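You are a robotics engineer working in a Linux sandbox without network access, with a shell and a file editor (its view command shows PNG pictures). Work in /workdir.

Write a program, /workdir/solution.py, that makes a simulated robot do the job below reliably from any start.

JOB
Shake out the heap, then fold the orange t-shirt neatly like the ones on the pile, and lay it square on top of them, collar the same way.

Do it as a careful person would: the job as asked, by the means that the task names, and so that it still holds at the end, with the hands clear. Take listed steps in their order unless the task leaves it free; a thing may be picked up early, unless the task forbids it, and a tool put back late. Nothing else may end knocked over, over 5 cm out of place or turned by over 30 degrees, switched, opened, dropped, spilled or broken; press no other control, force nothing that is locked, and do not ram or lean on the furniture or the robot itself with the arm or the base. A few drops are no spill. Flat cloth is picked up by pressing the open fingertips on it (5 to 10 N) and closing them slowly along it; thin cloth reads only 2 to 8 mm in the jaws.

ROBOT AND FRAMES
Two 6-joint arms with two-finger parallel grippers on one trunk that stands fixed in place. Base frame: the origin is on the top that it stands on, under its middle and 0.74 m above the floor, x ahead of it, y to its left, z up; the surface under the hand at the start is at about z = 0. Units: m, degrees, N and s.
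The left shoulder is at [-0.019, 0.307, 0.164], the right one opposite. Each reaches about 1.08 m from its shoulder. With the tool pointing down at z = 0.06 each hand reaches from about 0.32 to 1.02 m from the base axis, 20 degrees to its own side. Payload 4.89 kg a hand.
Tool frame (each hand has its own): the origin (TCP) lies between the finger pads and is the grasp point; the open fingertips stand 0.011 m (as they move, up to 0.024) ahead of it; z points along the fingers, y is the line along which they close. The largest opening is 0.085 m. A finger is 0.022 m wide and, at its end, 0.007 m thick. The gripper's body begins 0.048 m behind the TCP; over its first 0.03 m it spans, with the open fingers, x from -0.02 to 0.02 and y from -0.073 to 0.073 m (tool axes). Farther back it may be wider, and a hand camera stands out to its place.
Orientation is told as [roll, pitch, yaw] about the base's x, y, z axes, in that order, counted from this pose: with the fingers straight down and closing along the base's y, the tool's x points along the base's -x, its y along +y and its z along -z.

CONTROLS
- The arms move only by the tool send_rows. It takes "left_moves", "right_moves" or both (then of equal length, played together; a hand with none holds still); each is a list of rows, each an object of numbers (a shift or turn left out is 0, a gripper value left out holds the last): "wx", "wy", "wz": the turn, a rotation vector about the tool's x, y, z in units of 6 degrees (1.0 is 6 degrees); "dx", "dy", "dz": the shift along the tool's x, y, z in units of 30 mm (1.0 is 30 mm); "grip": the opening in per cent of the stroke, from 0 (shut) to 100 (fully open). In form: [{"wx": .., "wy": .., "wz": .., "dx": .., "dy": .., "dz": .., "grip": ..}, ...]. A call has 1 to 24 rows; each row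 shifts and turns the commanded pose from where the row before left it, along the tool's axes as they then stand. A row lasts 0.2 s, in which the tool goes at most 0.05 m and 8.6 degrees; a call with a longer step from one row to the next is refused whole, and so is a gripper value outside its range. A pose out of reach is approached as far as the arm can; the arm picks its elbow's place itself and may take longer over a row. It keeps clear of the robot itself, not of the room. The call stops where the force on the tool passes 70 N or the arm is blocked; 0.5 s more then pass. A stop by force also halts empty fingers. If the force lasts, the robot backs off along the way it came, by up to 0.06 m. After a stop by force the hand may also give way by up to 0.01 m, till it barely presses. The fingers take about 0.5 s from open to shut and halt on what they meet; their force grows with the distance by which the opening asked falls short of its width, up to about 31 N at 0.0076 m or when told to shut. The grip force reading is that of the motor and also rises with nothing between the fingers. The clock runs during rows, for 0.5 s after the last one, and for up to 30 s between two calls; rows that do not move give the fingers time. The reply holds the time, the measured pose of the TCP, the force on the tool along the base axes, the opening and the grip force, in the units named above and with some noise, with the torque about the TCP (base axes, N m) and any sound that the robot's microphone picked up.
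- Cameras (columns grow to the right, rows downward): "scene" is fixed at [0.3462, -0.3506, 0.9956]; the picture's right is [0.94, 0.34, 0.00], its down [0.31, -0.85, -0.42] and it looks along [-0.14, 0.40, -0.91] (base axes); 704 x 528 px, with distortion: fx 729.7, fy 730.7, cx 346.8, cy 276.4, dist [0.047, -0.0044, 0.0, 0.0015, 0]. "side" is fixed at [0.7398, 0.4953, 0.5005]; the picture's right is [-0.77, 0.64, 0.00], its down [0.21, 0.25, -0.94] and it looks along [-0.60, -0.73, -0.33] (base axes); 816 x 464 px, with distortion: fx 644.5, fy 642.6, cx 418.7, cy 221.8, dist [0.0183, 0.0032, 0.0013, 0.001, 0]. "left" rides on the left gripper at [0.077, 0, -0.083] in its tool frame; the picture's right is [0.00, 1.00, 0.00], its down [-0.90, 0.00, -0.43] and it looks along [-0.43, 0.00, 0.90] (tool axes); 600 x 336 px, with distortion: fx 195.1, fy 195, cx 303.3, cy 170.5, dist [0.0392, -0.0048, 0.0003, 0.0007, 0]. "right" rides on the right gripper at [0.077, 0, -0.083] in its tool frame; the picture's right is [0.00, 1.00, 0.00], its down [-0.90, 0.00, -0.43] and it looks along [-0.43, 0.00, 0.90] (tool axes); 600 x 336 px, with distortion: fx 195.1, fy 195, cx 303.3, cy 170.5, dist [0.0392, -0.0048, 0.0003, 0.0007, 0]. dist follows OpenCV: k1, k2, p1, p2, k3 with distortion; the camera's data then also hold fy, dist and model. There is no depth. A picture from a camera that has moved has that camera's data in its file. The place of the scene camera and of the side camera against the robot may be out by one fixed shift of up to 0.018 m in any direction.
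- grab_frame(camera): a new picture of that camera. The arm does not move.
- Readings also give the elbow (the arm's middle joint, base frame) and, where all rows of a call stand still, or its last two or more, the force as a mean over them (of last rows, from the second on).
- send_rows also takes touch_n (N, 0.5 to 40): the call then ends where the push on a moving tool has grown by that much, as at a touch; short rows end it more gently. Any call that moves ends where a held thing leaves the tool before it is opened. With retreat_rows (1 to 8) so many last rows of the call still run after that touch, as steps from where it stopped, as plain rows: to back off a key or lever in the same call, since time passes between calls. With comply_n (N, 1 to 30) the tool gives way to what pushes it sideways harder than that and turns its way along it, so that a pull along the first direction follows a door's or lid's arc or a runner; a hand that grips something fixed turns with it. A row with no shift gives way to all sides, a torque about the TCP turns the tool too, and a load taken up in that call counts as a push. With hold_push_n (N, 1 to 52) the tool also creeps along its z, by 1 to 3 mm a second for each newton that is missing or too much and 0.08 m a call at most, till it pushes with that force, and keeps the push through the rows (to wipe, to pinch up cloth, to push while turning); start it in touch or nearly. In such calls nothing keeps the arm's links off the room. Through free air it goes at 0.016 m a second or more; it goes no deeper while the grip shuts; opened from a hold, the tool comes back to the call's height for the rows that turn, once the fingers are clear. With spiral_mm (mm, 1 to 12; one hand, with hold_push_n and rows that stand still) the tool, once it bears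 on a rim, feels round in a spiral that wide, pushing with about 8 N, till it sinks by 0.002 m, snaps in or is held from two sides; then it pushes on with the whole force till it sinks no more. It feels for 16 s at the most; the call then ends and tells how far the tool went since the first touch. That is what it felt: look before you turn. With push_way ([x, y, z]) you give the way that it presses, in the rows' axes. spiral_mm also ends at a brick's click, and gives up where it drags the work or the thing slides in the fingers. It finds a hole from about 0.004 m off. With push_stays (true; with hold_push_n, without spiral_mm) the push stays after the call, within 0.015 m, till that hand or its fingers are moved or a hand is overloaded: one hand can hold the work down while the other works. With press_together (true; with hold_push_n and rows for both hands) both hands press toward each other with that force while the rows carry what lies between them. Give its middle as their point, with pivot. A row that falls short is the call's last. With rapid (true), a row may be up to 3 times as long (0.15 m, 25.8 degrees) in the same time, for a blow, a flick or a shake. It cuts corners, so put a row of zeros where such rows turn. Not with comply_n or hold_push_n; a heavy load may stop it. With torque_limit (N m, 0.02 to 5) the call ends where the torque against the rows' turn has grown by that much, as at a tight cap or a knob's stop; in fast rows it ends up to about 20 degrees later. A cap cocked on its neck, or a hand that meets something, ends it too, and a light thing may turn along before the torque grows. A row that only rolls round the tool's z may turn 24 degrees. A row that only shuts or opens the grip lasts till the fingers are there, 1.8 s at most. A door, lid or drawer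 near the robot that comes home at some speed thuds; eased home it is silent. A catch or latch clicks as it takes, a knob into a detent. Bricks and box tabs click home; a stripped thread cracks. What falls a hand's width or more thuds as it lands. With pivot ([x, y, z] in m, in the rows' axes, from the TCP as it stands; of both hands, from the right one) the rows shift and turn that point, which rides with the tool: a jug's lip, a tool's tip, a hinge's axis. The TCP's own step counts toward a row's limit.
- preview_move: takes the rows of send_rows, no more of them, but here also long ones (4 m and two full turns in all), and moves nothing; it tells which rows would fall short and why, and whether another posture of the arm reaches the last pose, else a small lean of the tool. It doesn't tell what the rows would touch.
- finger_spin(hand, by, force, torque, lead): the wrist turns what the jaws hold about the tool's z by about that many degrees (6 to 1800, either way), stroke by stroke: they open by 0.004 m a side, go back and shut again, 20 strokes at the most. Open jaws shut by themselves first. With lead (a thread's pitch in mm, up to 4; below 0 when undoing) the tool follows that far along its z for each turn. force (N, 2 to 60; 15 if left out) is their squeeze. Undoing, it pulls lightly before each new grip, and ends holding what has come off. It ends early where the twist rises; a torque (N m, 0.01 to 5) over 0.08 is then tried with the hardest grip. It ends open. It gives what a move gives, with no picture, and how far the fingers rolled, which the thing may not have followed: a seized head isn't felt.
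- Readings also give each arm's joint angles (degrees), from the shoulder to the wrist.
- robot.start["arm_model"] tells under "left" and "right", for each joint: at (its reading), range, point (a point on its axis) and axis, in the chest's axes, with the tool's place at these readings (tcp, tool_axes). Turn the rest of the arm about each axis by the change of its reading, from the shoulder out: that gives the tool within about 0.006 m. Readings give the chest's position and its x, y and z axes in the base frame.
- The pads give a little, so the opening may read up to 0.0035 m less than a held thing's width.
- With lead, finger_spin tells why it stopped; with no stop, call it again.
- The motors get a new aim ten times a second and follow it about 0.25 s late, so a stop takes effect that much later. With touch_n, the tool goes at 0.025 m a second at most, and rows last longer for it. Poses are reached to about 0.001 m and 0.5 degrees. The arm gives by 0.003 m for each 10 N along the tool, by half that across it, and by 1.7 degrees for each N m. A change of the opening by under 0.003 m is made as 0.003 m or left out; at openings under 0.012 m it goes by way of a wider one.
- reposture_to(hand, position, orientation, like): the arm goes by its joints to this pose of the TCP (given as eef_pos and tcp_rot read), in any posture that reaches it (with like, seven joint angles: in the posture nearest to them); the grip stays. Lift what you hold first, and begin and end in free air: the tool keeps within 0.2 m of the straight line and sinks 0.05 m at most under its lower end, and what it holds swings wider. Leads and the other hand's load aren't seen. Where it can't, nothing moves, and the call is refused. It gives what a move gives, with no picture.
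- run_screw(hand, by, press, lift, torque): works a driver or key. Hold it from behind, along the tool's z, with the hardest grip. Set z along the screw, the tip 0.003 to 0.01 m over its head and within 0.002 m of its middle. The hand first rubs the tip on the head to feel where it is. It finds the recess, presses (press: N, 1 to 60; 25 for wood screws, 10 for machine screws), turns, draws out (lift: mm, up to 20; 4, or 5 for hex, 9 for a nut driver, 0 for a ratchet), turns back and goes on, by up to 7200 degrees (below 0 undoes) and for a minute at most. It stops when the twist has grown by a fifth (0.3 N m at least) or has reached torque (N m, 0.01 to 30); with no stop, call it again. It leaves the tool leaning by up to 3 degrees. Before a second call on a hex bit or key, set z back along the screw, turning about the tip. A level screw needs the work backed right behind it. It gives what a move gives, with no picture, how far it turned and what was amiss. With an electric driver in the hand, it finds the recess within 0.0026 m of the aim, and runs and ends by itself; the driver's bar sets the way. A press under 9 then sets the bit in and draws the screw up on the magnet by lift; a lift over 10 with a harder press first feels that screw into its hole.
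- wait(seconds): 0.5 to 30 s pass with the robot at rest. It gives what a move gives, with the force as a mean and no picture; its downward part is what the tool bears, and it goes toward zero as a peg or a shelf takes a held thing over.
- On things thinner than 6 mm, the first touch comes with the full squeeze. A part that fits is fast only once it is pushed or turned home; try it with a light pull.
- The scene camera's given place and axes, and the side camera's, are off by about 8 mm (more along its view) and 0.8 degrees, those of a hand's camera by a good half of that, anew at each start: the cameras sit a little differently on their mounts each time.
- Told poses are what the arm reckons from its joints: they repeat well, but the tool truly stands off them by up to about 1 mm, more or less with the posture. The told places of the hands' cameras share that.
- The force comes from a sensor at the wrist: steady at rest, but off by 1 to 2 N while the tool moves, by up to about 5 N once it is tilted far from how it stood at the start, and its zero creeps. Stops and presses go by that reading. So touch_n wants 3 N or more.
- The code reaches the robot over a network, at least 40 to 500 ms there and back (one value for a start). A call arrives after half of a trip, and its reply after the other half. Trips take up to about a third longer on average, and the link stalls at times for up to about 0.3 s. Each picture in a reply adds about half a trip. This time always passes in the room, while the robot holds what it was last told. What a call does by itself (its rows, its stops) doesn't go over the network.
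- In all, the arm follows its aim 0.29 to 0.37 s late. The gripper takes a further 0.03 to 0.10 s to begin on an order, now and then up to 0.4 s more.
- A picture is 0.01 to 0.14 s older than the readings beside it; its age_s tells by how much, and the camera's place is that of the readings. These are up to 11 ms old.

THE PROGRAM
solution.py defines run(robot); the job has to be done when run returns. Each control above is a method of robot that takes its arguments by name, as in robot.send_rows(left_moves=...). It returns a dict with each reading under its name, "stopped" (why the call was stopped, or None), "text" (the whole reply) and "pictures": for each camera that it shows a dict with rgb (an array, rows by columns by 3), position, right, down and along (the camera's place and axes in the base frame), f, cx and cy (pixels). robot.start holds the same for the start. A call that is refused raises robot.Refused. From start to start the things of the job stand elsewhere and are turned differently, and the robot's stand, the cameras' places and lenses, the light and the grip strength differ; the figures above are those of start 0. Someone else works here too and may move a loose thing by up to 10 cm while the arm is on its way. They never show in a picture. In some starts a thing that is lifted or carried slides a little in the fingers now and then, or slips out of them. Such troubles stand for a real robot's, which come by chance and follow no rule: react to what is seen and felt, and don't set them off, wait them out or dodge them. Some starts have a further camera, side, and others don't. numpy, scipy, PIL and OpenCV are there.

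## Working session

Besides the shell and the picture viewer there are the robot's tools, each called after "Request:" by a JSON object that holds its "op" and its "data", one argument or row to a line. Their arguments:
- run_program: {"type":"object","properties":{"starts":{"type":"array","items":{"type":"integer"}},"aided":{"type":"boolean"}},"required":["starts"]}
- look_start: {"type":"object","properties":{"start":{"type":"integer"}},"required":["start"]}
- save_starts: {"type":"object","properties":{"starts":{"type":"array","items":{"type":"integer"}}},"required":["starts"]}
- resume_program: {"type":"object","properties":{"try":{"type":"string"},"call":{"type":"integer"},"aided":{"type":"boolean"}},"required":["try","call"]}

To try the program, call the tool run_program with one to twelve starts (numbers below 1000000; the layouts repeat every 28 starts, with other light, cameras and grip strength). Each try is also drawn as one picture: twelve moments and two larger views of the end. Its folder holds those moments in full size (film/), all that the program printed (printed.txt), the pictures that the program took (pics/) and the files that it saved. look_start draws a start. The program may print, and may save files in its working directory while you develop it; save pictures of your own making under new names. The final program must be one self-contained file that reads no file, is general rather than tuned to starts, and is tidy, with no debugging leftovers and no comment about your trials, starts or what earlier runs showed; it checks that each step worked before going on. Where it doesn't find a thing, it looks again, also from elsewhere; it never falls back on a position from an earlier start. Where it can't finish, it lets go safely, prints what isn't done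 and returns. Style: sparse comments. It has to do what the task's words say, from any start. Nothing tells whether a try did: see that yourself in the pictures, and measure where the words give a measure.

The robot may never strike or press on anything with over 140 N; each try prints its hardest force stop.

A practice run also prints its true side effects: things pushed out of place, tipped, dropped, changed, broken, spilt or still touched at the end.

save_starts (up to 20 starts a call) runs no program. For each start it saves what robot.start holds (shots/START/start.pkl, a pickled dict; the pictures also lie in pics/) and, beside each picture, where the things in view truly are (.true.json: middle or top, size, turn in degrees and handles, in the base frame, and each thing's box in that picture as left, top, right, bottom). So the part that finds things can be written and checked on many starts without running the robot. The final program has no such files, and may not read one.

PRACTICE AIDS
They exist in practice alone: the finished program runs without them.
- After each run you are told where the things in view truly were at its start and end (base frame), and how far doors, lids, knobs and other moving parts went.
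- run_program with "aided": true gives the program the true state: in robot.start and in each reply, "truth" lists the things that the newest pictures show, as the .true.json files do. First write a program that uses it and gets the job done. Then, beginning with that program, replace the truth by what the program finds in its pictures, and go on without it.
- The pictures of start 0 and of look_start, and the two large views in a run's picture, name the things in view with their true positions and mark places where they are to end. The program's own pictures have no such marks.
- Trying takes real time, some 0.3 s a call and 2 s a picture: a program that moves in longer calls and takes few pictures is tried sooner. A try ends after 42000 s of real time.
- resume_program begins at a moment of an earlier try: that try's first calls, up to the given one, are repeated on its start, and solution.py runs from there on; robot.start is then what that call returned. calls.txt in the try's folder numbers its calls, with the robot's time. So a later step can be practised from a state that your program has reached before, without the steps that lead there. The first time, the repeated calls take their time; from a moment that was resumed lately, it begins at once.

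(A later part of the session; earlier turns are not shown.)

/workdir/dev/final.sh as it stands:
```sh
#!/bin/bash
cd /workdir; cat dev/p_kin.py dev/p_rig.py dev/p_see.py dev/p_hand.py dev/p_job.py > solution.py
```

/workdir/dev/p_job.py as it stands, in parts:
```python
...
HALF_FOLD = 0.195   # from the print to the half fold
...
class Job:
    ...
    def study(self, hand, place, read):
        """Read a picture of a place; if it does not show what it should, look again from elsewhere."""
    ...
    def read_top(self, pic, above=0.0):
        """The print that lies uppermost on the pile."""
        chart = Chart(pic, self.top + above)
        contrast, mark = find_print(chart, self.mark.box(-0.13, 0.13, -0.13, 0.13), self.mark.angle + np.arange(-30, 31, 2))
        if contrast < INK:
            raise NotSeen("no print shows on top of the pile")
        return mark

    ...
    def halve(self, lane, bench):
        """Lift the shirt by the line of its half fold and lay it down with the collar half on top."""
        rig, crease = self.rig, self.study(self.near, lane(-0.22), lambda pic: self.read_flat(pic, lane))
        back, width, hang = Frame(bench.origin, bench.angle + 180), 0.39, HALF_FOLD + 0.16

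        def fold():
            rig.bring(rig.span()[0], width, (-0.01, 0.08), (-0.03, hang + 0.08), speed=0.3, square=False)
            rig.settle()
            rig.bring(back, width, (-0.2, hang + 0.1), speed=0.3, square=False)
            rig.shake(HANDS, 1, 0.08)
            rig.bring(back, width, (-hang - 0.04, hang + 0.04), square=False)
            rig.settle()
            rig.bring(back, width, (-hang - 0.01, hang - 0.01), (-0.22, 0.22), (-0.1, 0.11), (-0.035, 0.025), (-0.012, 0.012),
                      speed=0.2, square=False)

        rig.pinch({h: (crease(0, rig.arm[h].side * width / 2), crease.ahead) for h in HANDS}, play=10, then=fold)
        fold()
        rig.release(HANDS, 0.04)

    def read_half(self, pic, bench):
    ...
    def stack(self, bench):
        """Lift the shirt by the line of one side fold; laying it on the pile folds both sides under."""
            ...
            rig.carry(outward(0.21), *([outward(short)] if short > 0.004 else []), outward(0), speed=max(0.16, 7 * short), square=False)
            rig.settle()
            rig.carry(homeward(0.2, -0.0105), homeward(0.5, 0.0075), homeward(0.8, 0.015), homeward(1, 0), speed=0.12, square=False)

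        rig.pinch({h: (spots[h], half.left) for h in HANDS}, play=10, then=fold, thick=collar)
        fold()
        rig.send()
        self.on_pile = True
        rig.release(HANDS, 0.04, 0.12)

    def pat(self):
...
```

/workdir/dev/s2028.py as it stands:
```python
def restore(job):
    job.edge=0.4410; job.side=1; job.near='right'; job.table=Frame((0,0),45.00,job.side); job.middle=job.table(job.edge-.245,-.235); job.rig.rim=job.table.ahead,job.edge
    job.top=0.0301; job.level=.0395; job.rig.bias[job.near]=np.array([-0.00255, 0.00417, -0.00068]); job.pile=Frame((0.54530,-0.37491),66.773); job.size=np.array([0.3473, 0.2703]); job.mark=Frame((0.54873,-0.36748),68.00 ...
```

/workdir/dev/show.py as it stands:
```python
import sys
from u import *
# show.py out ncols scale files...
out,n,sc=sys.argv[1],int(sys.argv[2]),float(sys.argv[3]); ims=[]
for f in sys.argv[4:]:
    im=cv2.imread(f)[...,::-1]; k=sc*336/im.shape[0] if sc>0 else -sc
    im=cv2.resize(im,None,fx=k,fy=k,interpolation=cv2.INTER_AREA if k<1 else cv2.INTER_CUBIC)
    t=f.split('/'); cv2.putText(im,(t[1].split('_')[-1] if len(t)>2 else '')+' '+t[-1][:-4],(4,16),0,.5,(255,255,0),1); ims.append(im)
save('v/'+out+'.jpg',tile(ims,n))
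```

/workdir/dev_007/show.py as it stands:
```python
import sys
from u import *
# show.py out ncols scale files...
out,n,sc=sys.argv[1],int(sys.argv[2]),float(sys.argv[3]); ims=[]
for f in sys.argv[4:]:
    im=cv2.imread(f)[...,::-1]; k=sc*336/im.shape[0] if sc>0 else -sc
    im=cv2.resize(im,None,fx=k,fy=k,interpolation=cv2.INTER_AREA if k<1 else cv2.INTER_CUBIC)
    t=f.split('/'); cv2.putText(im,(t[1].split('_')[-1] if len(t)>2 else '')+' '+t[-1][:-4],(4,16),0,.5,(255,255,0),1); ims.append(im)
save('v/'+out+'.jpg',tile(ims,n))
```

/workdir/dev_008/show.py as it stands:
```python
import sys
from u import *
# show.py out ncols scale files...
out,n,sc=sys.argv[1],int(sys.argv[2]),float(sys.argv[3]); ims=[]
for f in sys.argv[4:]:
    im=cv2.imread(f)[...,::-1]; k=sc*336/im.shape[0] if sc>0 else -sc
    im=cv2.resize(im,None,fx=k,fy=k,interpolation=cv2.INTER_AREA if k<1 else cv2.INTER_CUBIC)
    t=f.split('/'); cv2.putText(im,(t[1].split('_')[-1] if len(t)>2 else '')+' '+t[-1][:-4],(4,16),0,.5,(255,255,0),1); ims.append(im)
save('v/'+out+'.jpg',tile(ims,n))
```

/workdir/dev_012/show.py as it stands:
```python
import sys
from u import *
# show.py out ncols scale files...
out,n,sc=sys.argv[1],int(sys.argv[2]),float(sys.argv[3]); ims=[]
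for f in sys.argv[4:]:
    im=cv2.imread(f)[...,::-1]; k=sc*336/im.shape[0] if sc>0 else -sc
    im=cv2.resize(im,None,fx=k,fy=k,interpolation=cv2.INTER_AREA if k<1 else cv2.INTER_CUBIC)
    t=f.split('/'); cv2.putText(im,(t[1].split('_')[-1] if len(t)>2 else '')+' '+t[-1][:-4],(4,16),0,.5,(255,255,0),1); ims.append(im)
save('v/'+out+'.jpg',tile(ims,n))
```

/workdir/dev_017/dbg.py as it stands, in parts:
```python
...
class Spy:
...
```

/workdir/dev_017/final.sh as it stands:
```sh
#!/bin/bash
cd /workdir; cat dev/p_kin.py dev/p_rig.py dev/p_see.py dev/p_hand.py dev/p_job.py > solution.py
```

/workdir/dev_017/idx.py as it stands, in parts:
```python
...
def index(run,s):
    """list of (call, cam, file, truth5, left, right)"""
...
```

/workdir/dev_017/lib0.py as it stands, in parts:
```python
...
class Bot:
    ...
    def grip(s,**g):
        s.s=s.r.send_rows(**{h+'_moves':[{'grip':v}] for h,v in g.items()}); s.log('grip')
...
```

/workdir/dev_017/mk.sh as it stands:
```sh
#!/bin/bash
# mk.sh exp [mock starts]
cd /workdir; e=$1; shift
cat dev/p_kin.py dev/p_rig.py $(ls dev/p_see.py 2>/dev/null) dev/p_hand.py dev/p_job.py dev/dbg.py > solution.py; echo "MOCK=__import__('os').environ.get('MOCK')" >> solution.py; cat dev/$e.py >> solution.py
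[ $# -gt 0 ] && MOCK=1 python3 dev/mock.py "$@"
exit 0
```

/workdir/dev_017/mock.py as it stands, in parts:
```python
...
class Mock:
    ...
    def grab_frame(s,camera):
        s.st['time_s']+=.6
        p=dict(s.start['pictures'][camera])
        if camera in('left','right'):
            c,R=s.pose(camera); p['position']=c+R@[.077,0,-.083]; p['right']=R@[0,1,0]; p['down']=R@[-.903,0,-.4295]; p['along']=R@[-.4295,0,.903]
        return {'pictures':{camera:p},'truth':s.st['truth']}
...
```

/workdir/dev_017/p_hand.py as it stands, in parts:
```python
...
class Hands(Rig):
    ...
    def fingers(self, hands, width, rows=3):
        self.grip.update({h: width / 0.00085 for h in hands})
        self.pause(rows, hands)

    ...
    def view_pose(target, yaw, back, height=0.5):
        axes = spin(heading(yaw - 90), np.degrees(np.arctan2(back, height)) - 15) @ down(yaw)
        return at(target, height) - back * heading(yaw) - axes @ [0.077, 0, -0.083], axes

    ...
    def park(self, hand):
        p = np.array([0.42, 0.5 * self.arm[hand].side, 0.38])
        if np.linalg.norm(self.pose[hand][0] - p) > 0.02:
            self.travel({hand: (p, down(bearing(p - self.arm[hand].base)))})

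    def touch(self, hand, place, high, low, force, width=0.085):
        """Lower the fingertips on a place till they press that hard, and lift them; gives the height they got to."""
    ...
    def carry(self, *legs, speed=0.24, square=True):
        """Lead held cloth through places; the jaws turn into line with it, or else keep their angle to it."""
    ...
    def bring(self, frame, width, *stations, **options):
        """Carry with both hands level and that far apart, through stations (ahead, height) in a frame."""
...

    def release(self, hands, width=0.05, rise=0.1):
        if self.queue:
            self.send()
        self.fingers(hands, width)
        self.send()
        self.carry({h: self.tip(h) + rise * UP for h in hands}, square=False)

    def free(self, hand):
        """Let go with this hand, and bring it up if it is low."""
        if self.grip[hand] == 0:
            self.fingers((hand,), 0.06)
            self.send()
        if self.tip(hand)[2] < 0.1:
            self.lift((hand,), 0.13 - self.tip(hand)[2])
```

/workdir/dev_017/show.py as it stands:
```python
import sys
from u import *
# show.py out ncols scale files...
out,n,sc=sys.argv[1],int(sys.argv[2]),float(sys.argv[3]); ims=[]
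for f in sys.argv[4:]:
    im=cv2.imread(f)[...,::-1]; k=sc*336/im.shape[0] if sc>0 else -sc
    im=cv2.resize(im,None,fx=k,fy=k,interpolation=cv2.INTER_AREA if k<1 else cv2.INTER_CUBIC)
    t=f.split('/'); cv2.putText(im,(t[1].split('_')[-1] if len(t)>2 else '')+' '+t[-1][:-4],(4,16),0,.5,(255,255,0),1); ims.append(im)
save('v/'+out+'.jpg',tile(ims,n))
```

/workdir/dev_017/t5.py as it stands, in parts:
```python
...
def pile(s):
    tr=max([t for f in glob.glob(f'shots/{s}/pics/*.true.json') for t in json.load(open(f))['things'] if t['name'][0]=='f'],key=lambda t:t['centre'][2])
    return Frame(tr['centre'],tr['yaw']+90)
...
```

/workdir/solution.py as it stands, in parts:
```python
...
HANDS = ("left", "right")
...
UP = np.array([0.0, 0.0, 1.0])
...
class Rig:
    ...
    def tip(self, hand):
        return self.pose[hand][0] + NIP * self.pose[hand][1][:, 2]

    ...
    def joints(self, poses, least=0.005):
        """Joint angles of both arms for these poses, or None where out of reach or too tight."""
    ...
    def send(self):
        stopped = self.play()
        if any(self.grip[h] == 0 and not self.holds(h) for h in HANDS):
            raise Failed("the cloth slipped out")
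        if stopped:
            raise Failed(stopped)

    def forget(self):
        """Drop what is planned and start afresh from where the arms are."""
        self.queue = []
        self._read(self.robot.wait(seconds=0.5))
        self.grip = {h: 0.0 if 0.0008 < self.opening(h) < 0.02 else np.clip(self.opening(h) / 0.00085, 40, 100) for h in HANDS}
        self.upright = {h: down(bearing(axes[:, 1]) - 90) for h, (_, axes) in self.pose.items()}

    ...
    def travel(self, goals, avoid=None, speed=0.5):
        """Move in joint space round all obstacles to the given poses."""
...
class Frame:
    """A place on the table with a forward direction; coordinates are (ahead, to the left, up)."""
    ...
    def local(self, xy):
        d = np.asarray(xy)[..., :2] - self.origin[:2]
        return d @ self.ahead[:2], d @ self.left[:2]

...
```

```bash
cd /workdir && grep "^      T" runs/019_start2028/log.txt | cut -c1-220 | awk '{print $(NF-2),$(NF-1),$NF}' | tr '\n' ';'; python3 - <<'EOF'
import json,glob
print()
print(json.load(open(glob.glob('shots/12/pics/000_scene.true.json')[0])))
EOF
```

```text
0.46 top 0.039;0.47 top 0.038;0.47 top 0.038;0.47 top 0.036;0.47 top 0.036;0.47 top 0.036;0.47 top 0.036;0.47 top 0.036;0.07 top 0.586;0.07 top 0.597;0.17 top 0.336;0.27 top 0.1;0.28 top 0.098;0.29 top 0.082;
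{'time_s': 0.0, 'things': [{'name': 'orange t-shirt', 'centre': [0.22, -0.123, 0.044], 'corners': [[0.092, -0.15, 0.01], [0.228, -0.221, 0.062], [0.334, -0.109, 0.003], [0.164, 0.026, 0.007]], 'top_z': 0.144, 'own_corners': [[0.28, -0.051, 0.004], [0.225, -0.144, 0.002], [0.188, 0.022, 0.012], [0.311, -0.116, 0.001]], 'lies_open': 0.12, 'neck': [0.12, -0.178, 0.005], 'box': [304, 274, 386, 375]}, {'name': 'folded orange t-shirt', 'centre': [0.548, -0.371, 0.029], 'size': [0.286, 0.372, 0.02], 'yaw': -23.0, 'tilt': 0, 'foot_top_z': [0.02, 0.039], 'box': [250, 104, 398, 229]}, {'name': 'folded orange t-shirt', 'centre': [0.548, -0.373, 0.009], 'size': [0.286, 0.372, 0.02], 'yaw': -25.0, 'tilt': 0, 'foot_top_z': [-0.004, 0.022], 'box': [271, 111, 399, 231]}]}
```

```bash
cd /workdir && sed -n 70,82p dev_014/d1.py; for s in 1008 1010 1011 1012 1014 1026 1029 1033 1040; do echo $s; grep "^PAT" runs/014_start$s/log.txt | cut -c1-170; done; grep "touch" runs/019_start2028/log.txt | cut -c1-600
```

```text
                fault.pop(); rig.send(); rig._read(spy.send_rows(left_moves=[dict(grip=30.)]*3)); rig._read(spy.send_rows(left_moves=[dict(grip=0.)]*3))
            shake(hands,*a)
        rig.shake=faulty
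    def pats():
        h=job.near; rig.grip[h]=15.
        for a,b in((-.15,-.11),(-.15,.11),(.11,-.11),(.11,.11)):
            c=job.pile(a,b*job.held); ax=down(bearing(c-rig.arm[h].base))
            rig.travel({h:(at(c,.16),ax)}); rig.glide({h:(at(c,.105),ax)}); rig.send(); rig.glide({h:(at(c,.06),ax)},speed=.03); rig.play(touch_n=8); rig.pause(3); rig.lift((h,),.1); rig.send()
            print('PAT',a,b,spy.tr['top_z'],spy.tr['centre'],spy.tr['corners'])
        job.check()
    for name in ('survey','get_hold','take_tip','spread','take_hem','lay_flat','halve','track_pile','stack','check'):
        def wrap(f,name=name):
            def g(*a,**k):
1008
PAT0 0.094 [0.569, -0.381, 0.052] [[0.542, -0.572, 0.065], [0.792, -0.371, 0.047], [0.589, -0.168, 0.047], [0.361, -0.376, 0.068]]
PAT -0.15 -0.11 0.08 [0.569, -0.381, 0.051] [[0.543, -0.576, 0.053], [0.792, -0.371, 0.047], [0.589, -0.168, 0.047], [0.361, -0.376, 0.067]]
PAT -0.15 0.11 0.079 [0.569, -0.381, 0.051] [[0.543, -0.576, 0.053], [0.792, -0.371, 0.047], [0.589, -0.168, 0.047], [0.361, -0.373, 0.06]]
PAT 0.11 -0.11 0.079 [0.569, -0.381, 0.051] [[0.543, -0.576, 0.053], [0.793, -0.371, 0.046], [0.589, -0.168, 0.047], [0.361, -0.373, 0.06]]
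PAT 0.11 0.11 0.079 [0.569, -0.381, 0.051] [[0.543, -0.576, 0.053], [0.793, -0.371, 0.047], [0.586, -0.166, 0.042], [0.361, -0.373, 0.06]]
1010
PAT0 0.089 [0.586, -0.259, 0.051] [[0.388, -0.331, 0.064], [0.619, -0.46, 0.066], [0.793, -0.18, 0.04], [0.544, -0.045, 0.059]]
PAT -0.15 -0.11 0.076 [0.586, -0.259, 0.05] [[0.388, -0.331, 0.064], [0.632, -0.46, 0.057], [0.793, -0.18, 0.04], [0.544, -0.045, 0.059]]
PAT -0.15 0.11 0.072 [0.586, -0.259, 0.05] [[0.384, -0.331, 0.056], [0.632, -0.46, 0.057], [0.793, -0.18, 0.04], [0.544, -0.045, 0.059]]
PAT 0.11 -0.11 0.071 [0.586, -0.259, 0.05] [[0.384, -0.331, 0.056], [0.633, -0.46, 0.057], [0.793, -0.179, 0.038], [0.544, -0.044, 0.059]]
PAT 0.11 0.11 0.072 [0.586, -0.259, 0.05] [[0.384, -0.331, 0.055], [0.633, -0.46, 0.057], [0.793, -0.178, 0.038], [0.544, -0.045, 0.059]]
1011
PAT0 0.082 [0.556, -0.35, 0.052] [[0.354, -0.366, 0.076], [0.536, -0.556, 0.059], [0.772, -0.319, 0.055], [0.555, -0.133, 0.05]]
PAT -0.15 -0.11 0.076 [0.556, -0.35, 0.051] [[0.354, -0.366, 0.076], [0.528, -0.556, 0.049], [0.772, -0.319, 0.055], [0.555, -0.133, 0.05]]
PAT -0.15 0.11 0.072 [0.556, -0.35, 0.051] [[0.348, -0.362, 0.054], [0.528, -0.556, 0.049], [0.772, -0.319, 0.055], [0.555, -0.133, 0.05]]
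PAT 0.11 -0.11 0.072 [0.556, -0.35, 0.051] [[0.348, -0.362, 0.054], [0.528, -0.556, 0.049], [0.772, -0.317, 0.055], [0.555, -0.133, 0.05]]
PAT 0.11 0.11 0.072 [0.556, -0.35, 0.051] [[0.348, -0.362, 0.054], [0.528, -0.556, 0.049], [0.772, -0.317, 0.055], [0.556, -0.131, 0.044]]
1012
PAT0 0.102 [0.459, 0.477, 0.053] [[0.551, 0.299, 0.069], [0.647, 0.531, 0.069], [0.366, 0.665, 0.049], [0.243, 0.428, 0.065]]
PAT -0.15 -0.11 0.087 [0.459, 0.476, 0.052] [[0.55, 0.299, 0.069], [0.66, 0.521, 0.061], [0.366, 0.666, 0.049], [0.244, 0.43, 0.066]]
PAT -0.15 0.11 0.087 [0.459, 0.476, 0.052] [[0.551, 0.296, 0.062], [0.66, 0.521, 0.061], [0.366, 0.666, 0.049], [0.244, 0.43, 0.066]]
PAT 0.11 -0.11 0.087 [0.459, 0.476, 0.052] [[0.551, 0.296, 0.062], [0.66, 0.521, 0.061], [0.366, 0.666, 0.049], [0.244, 0.43, 0.066]]
PAT 0.11 0.11 0.087 [0.459, 0.476, 0.052] [[0.551, 0.296, 0.062], [0.66, 0.521, 0.061], [0.366, 0.666, 0.049], [0.243, 0.427, 0.061]]
1014
PAT0 0.103 [0.538, -0.315, 0.052] [[0.499, -0.495, 0.079], [0.752, -0.335, 0.05], [0.59, -0.108, 0.059], [0.329, -0.304, 0.067]]
PAT -0.15 -0.11 0.09 [0.538, -0.315, 0.052] [[0.498, -0.503, 0.061], [0.752, -0.335, 0.05], [0.59, -0.108, 0.059], [0.329, -0.304, 0.067]]
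PAT -0.15 0.11 0.09 [0.538, -0.315, 0.051] [[0.498, -0.503, 0.061], [0.752, -0.335, 0.05], [0.59, -0.108, 0.059], [0.325, -0.299, 0.056]]
PAT 0.11 -0.11 0.09 [0.538, -0.315, 0.051] [[0.498, -0.503, 0.061], [0.753, -0.335, 0.049], [0.59, -0.108, 0.059], [0.325, -0.299, 0.056]]
PAT 0.11 0.11 0.09 [0.538, -0.315, 0.051] [[0.498, -0.503, 0.061], [0.753, -0.335, 0.049], [0.591, -0.108, 0.051], [0.325, -0.298, 0.056]]
1026
PAT0 0.087 [0.578, -0.389, 0.051] [[0.395, -0.48, 0.066], [0.647, -0.58, 0.071], [0.774, -0.298, 0.05], [0.508, -0.181, 0.053]]
PAT -0.15 -0.11 0.077 [0.578, -0.389, 0.05] [[0.395, -0.48, 0.066], [0.65, -0.583, 0.056], [0.774, -0.298, 0.05], [0.508, -0.181, 0.053]]
PAT -0.15 0.11 0.074 [0.578, -0.389, 0.05] [[0.39, -0.478, 0.058], [0.65, -0.583, 0.056], [0.774, -0.298, 0.05], [0.508, -0.18, 0.052]]
PAT 0.11 -0.11 0.074 [0.578, -0.389, 0.05] [[0.39, -0.478, 0.058], [0.65, -0.583, 0.056], [0.773, -0.298, 0.05], [0.508, -0.18, 0.052]]
PAT 0.11 0.11 0.074 [0.578, -0.389, 0.05] [[0.39, -0.478, 0.058], [0.65, -0.583, 0.056], [0.773, -0.298, 0.05], [0.508, -0.179, 0.049]]
1029
PAT0 0.085 [0.548, -0.328, 0.051] [[0.353, -0.388, 0.056], [0.571, -0.529, 0.07], [0.76, -0.272, 0.049], [0.528, -0.118, 0.061]]
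PAT -0.15 -0.11 0.079 [0.548, -0.329, 0.051] [[0.353, -0.388, 0.056], [0.573, -0.532, 0.059], [0.76, -0.272, 0.048], [0.529, -0.119, 0.061]]
PAT -0.15 0.11 0.075 [0.548, -0.329, 0.05] [[0.344, -0.369, 0.06], [0.573, -0.532, 0.059], [0.76, -0.272, 0.048], [0.529, -0.119, 0.061]]
PAT 0.11 -0.11 0.075 [0.548, -0.329, 0.05] [[0.344, -0.369, 0.06], [0.573, -0.532, 0.059], [0.76, -0.273, 0.047], [0.529, -0.119, 0.061]]
PAT 0.11 0.11 0.075 [0.548, -0.329, 0.05] [[0.344, -0.369, 0.06], [0.573, -0.532, 0.059], [0.76, -0.273, 0.047], [0.529, -0.118, 0.056]]
1033
PAT0 0.084 [0.517, -0.402, 0.052] [[0.31, -0.447, 0.064], [0.537, -0.603, 0.063], [0.736, -0.366, 0.041], [0.492, -0.186, 0.048]]
PAT -0.15 -0.11 0.077 [0.517, -0.402, 0.051] [[0.31, -0.447, 0.064], [0.54, -0.605, 0.053], [0.736, -0.366, 0.041], [0.492, -0.186, 0.048]]
PAT -0.15 0.11 0.077 [0.517, -0.402, 0.051] [[0.308, -0.445, 0.056], [0.54, -0.605, 0.053], [0.736, -0.366, 0.041], [0.492, -0.186, 0.048]]
PAT 0.11 -0.11 0.076 [0.518, -0.402, 0.051] [[0.308, -0.445, 0.056], [0.54, -0.605, 0.053], [0.737, -0.366, 0.042], [0.492, -0.186, 0.048]]
PAT 0.11 0.11 0.076 [0.518, -0.402, 0.051] [[0.308, -0.445, 0.056], [0.54, -0.605, 0.053], [0.737, -0.366, 0.042], [0.491, -0.185, 0.044]]
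1040
PAT0 0.098 [0.461, 0.476, 0.053] [[0.543, 0.293, 0.065], [0.649, 0.543, 0.07], [0.375, 0.667, 0.044], [0.251, 0.419, 0.057]]
PAT -0.15 -0.11 0.084 [0.462, 0.476, 0.052] [[0.542, 0.293, 0.065], [0.654, 0.55, 0.06], [0.375, 0.667, 0.044], [0.251, 0.42, 0.058]]
PAT -0.15 0.11 0.084 [0.462, 0.476, 0.052] [[0.54, 0.289, 0.057], [0.654, 0.55, 0.06], [0.375, 0.667, 0.044], [0.251, 0.42, 0.058]]
PAT 0.11 -0.11 0.083 [0.461, 0.476, 0.052] [[0.54, 0.289, 0.057], [0.654, 0.55, 0.06], [0.375, 0.668, 0.041], [0.251, 0.42, 0.057]]
PAT 0.11 0.11 0.083 [0.461, 0.476, 0.052] [[0.54, 0.289, 0.057], [0.654, 0.55, 0.06], [0.375, 0.668, 0.041], [0.25, 0.421, 0.049]]
 37 send9 touch t=187.0 r=757 stopped in row 9 (right hand): the force on the tool changed by as much as was asked; the commanded pose now lies on the row's line, as far along as the tool got |l 0.422 0.500 0.379 F-0.3,0.4,0.3 o39.6 |r 0.587 -0.555 0.075 F-0.3,0.7,4.4 o13.6 open [0.28]
 39 send9 touch t=192.5 r=879 stopped in row 9 (right hand): the force on the tool changed by as much as was asked; the commanded pose now lies on the row's line, as far along as the tool got |l 0.422 0.500 0.379 F-0.1,-0.1,0.1 o39.6 |r 0.387 -0.469 0.072 F-0.8,-0.2,4.6 o13.2 open [0.29]
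```

```bash
cd /workdir && python3 - <<'EOF'
p='dev/p_hand.py'
s=open(p).read()
old=s[s.index("    def release(self"):s.index("    def free(self")]
new='''    def release(self, hands, width=0.05, rise=0.1, stroke=None):
        """Let go and rise; a stroke on the way lays down the roll of cloth that stands between the fingers."""
        if self.queue:
            self.send()
        self.fingers(hands, width)
        self.send()
        if stroke is not None:
            self.carry(*({h: self.tip(h) + 0.008 * UP + way for h in hands} for way in (0, stroke)), speed=0.08, square=False)
        self.carry({h: self.tip(h) + rise * UP for h in hands}, square=False)

'''
open(p,'w').write(s.replace(old,new))
p='dev/p_job.py'
s=open(p).read()
s=s.replace("        rig.release(HANDS, 0.04)\n","        rig.release(HANDS, 0.04, stroke=0.05 * back.ahead)\n")
s=s.replace("        rig.release(HANDS, 0.04, 0.12)\n","        rig.release(HANDS, 0.04, 0.12, -0.05 * lane.ahead)\n")
open(p,'w').write(s)
EOF
cat > dev/r2b.py <<'EOF'
def run(robot):
    import pickle,traceback
    out=_sys.stdout; _sys.stdout=open('log.txt','w')
    spy=Spy(robot); job=Job(spy); rig=job.rig; notes=[]
    restore(job); rig.forget()
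    def snap(*cams):
        rig.send()
        for c in cams: spy.grab_frame(camera=c)
    def oblique():
        rig.grip['right']=100.
        for back,height,turn in((.22,.16,0),(.22,.2,0),(.22,.2,-30),(.2,.25,-30),(.2,.25,-60)):
            pose=rig.view_pose(job.pile(-.15,-.04),job.pile.angle+turn,back,height+.04)
            if rig.joints({'right':pose}):
                rig.travel({'right':pose}); snap('right'); return
    try:
        bench=job.bench(); back,width,hang=Frame(bench.origin,bench.angle+180),.39,HALF_FOLD+.16
        rig.bring(back, width, (-hang - 0.01, hang - 0.01), (-0.22, 0.22), (-0.1, 0.11), (-0.035, 0.025), (-0.012, 0.012), speed=0.2, square=False)
        rig.release(HANDS, 0.04, stroke=0.05 * back.ahead)
        job.stack(bench)
        job.study(job.near,job.pile.origin,lambda p: job.read_top(p,.025)); notes.append(spy.tr['top_z']); oblique()
        for a,b in((-.149,-.108),(-.168,-.118),(-.168,-.08),(-.115,-.118),(-.16,.115)):
            z=rig.touch('right',job.pile(a,b),job.level+.05,job.level,8,width=.013); snap('right'); notes.append((a,b,round(float(z),3),spy.tr['top_z']))
        oblique()
        m=job.study(job.near,job.pile.origin,lambda p: job.read_top(p,.025)); notes+=[spy.tr['top_z'],np.round(job.mark.local(m.origin),3),round(m.angle-job.mark.angle,1)]
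    except Exception as e:
        traceback.print_exc(file=_sys.stdout); notes.append('FAILED %r'%e)
    _sys.stdout.close(); _sys.stdout=out; print(notes)
EOF
cat dev/s2028.py dev/r2b.py > dev/r2.py; dev/mk.sh r2; python3 - <<'EOF'
import sys; sys.path.insert(0,'dev')
from mock import Mock
G={}; exec(open('solution.py').read(),G); globals().update({k:v for k,v in G.items() if k[0]!='_'})
job=Job(Mock(12,G)); restore(job); rig=job.rig; rig.park('left')
for back,height,turn in((.22,.16,0),(.22,.2,0),(.22,.2,-30),(.2,.25,-30),(.2,.25,-60)):
    pose=rig.view_pose(job.pile(-.15,-.04),job.pile.angle+turn,back,height+.04); print(pose[0].round(3),bool(rig.joints({'right':pose})))
EOF
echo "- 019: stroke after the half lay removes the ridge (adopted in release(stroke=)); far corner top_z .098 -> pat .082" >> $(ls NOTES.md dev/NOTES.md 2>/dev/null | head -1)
```

```text
[ 0.479 -0.63   0.172] True
[ 0.478 -0.633  0.202] True
[ 0.432 -0.596  0.202] True
[ 0.443 -0.588  0.238] True
[ 0.424 -0.54   0.238] True
```

Request:
{"op": "resume_program", "data": {
  "try": "018_start2028",
  "call": 51,
  "aided": true
}}

```text
start 2028: the program ran to its end; ended at 212 s after 40 calls; force stops 0; side effects: none; picture: runs/020_start2028/film.png
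truly, at the start (base frame, m): orange t-shirt middle [0.22, -0.123, 0.044], its own corners (two of the hem, then the upper outer ends) [[0.28, -0.051, 0.004], [0.225, -0.144, 0.002], [0.188, 0.022, 0.012], [0.311, -0.116, 0.001]], the middle of its top edge [0.12, -0.178, 0.005], 12% lying open; folded orange t-shirt middle [0.548, -0.371, 0.029], turned -23.0 degrees; folded orange t-shirt middle [0.548, -0.373, 0.009], turned -25.0 degrees
truly, at the end (base frame, m): orange t-shirt middle [0.539, -0.393, 0.05], its own corners (two of the hem, then the upper outer ends) [[0.562, -0.223, 0.041], [0.614, -0.29, 0.041], [0.496, -0.353, 0.04], [0.594, -0.352, 0.055]], the middle of its top edge [0.621, -0.232, 0.042], 29% lying open; folded orange t-shirt middle [0.548, -0.371, 0.029], turned -23.0 degrees; folded orange t-shirt middle [0.548, -0.373, 0.009], turned -25.0 degrees
[0.101, (-0.149, -0.108, 0.051, 0.087), (-0.168, -0.118, 0.049, 0.087), (-0.168, -0.08, 0.046, 0.085), (-0.115, -0.118, 0.05, 0.079), (-0.16, 0.115, 0.047, 0.078), 0.078, array([-0.007, -0.005]), np.float64(-3.3)]
```

```bash
cd /workdir; dev/final.sh; P=runs/020_start2028/pics; ls $P | grep png | tr '\n' ' '; python3 dev/show.py a 3 1.2 $(ls $P/*_right.png | tail -9)
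```

```text
078_right.png 089_right.png 092_right.png 096_right.png 101_right.png 105_right.png 110_right.png 114_right.png 116_right.png 119_right.png 
```

View /workdir/v/a.jpg

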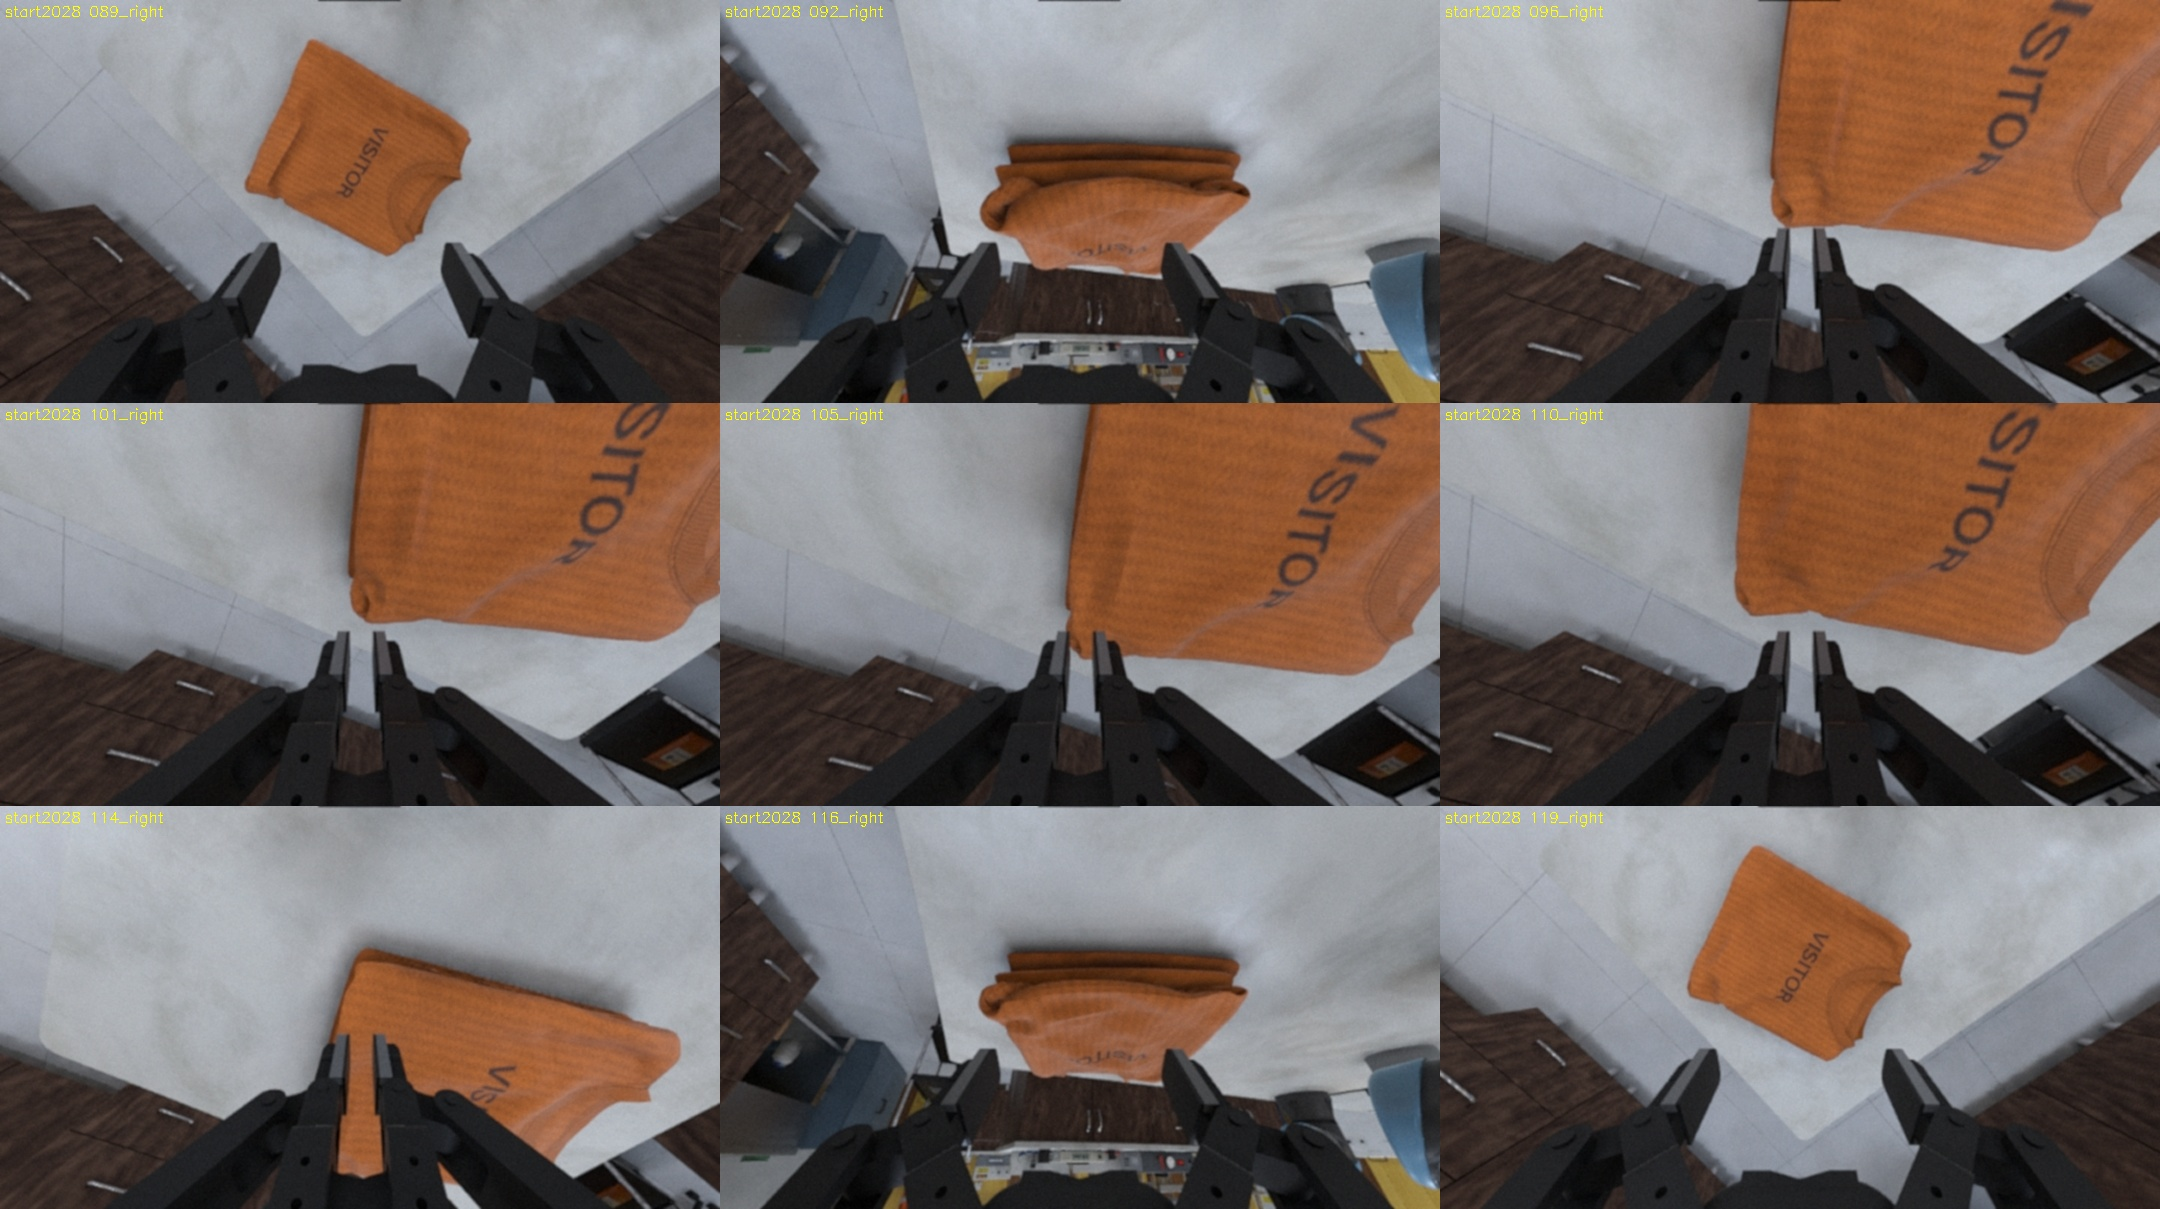

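```bash
cd /workdir && grep -n "def wrapped" -A4 dev/p_kin.py; grep -n "def down" -A4 dev/p_kin.py; ls runs/020_start2028/pics | tail -4; ls runs/018_start2032/pics | grep png | tr '\n' ' '; echo; ls runs/018_start2033/pics | grep png | tr '\n' ' '; python3 dev/show.py a 7 0.55 $(ls runs/018_start2032/pics/*.png | grep -v "/00\|/01" | head -n -5)
```

```text
58:def wrapped(degrees, around=0.0):
59-    return (degrees - around + 180) % 360 - 180 + around
60-
61-
62-def spin(axis, degrees):
70:def down(yaw):
71-    return spin(UP, yaw) @ TOOL_DOWN
72-
73-
74-def blend(a, b, t):
116_right.json
116_right.png
119_right.json
119_right.png
000_left.png 000_right.png 000_scene.png 000_side.png 002_left.png 003_right.png 006_right.png 008_right.png 011_right.png 016_right.png 019_left.png 029_right.png 040_left.png 041_right.png 046_right.png 056_left.png 057_right.png 067_left.png 075_left.png 076_right.png 086_right.png 096_left.png 097_right.png 102_right.png 110_left.png 111_right.png 121_left.png 130_left.png 131_right.png 136_left.png 145_left.png 146_right.png 151_left.png 165_right.png 174_right.png 177_right.png 192_right.png 
000_left.png 000_right.png 000_scene.png 000_side.png 002_left.png 003_right.png 006_right.png 008_right.png 011_right.png 016_right.png 019_left.png 029_right.png 041_left.png 042_right.png 047_right.png 059_left.png 060_right.png 070_left.png 079_left.png 080_right.png 090_right.png 102_left.png 103_right.png 107_right.png 116_left.png 117_right.png 127_left.png 135_left.png 136_right.png 145_right.png 154_left.png 155_right.png 160_left.png 174_right.png 183_right.png 185_right.png 200_right.png Traceback (most recent call last):
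  File "/workdir/dev/show.py", line 9, in <module>
    save('v/'+out+'.jpg',tile(ims,n))
                         ~~~~^^^^^^^
  File "/workdir/dev/u.py", line 29, in tile
    h=max(i.shape[0] for i in ims); w=max(i.shape[1] for i in ims)
ValueError: max() iterable argument is empty
```

View /workdir/v/a.jpg

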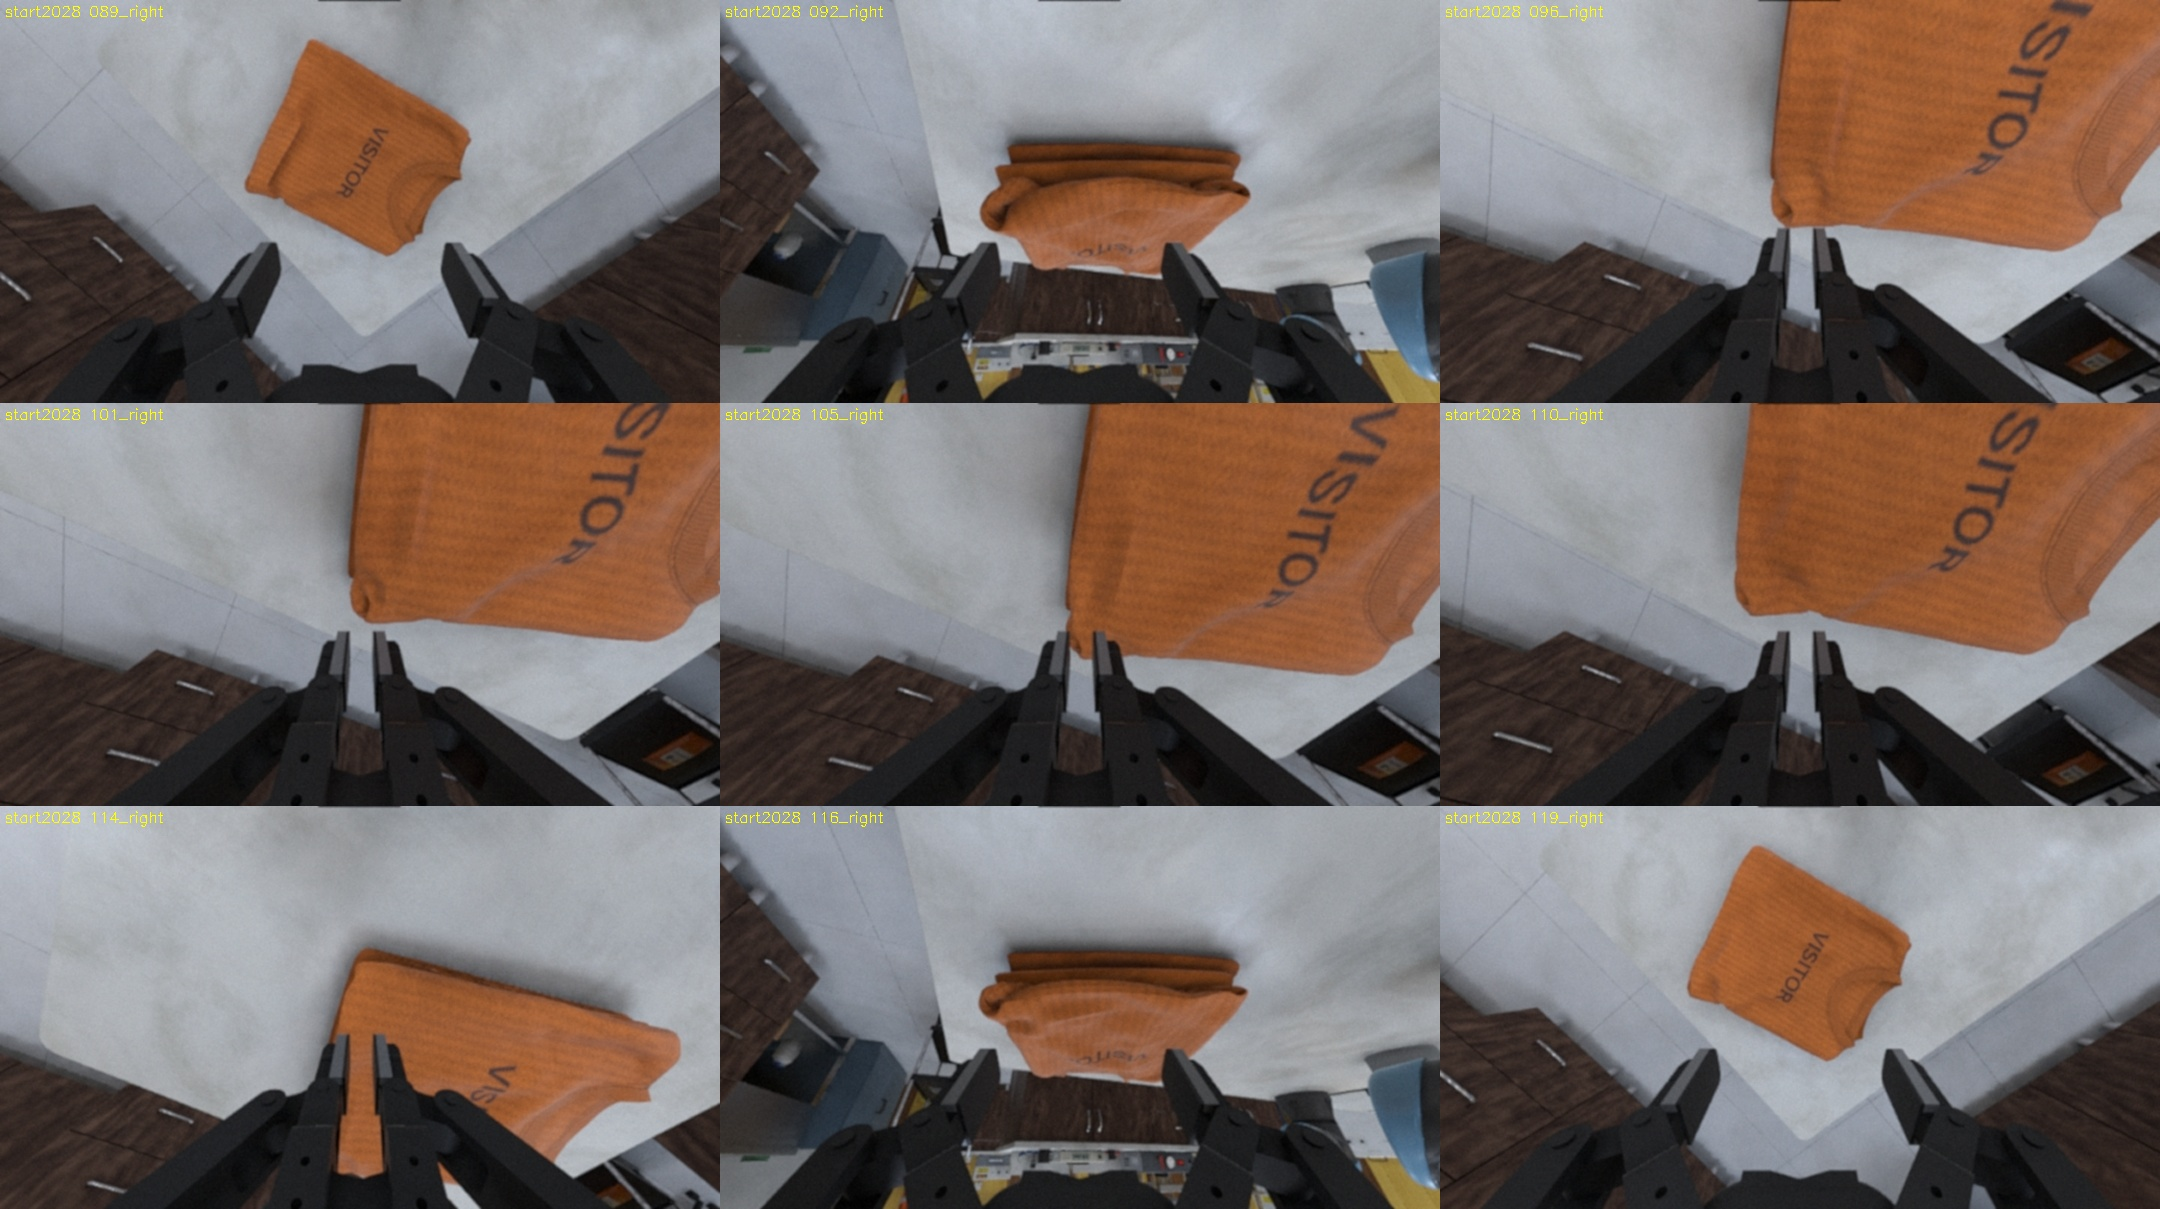

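```bash
cd /workdir && A=runs/018_start2032/pics; B=runs/018_start2033/pics; python3 dev/show.py a 6 0.6 $A/029_right.png $A/040_left.png $A/046_right.png $A/056_left.png $A/067_left.png $A/075_left.png $A/086_right.png $A/096_left.png $A/102_right.png $A/110_left.png $A/121_left.png $A/130_left.png  $B/029_right.png $B/041_left.png $B/047_right.png $B/059_left.png $B/070_left.png $B/079_left.png $B/090_right.png $B/102_left.png $B/107_right.png $B/116_left.png $B/127_left.png $B/135_left.png
```

```text
(no output)
```

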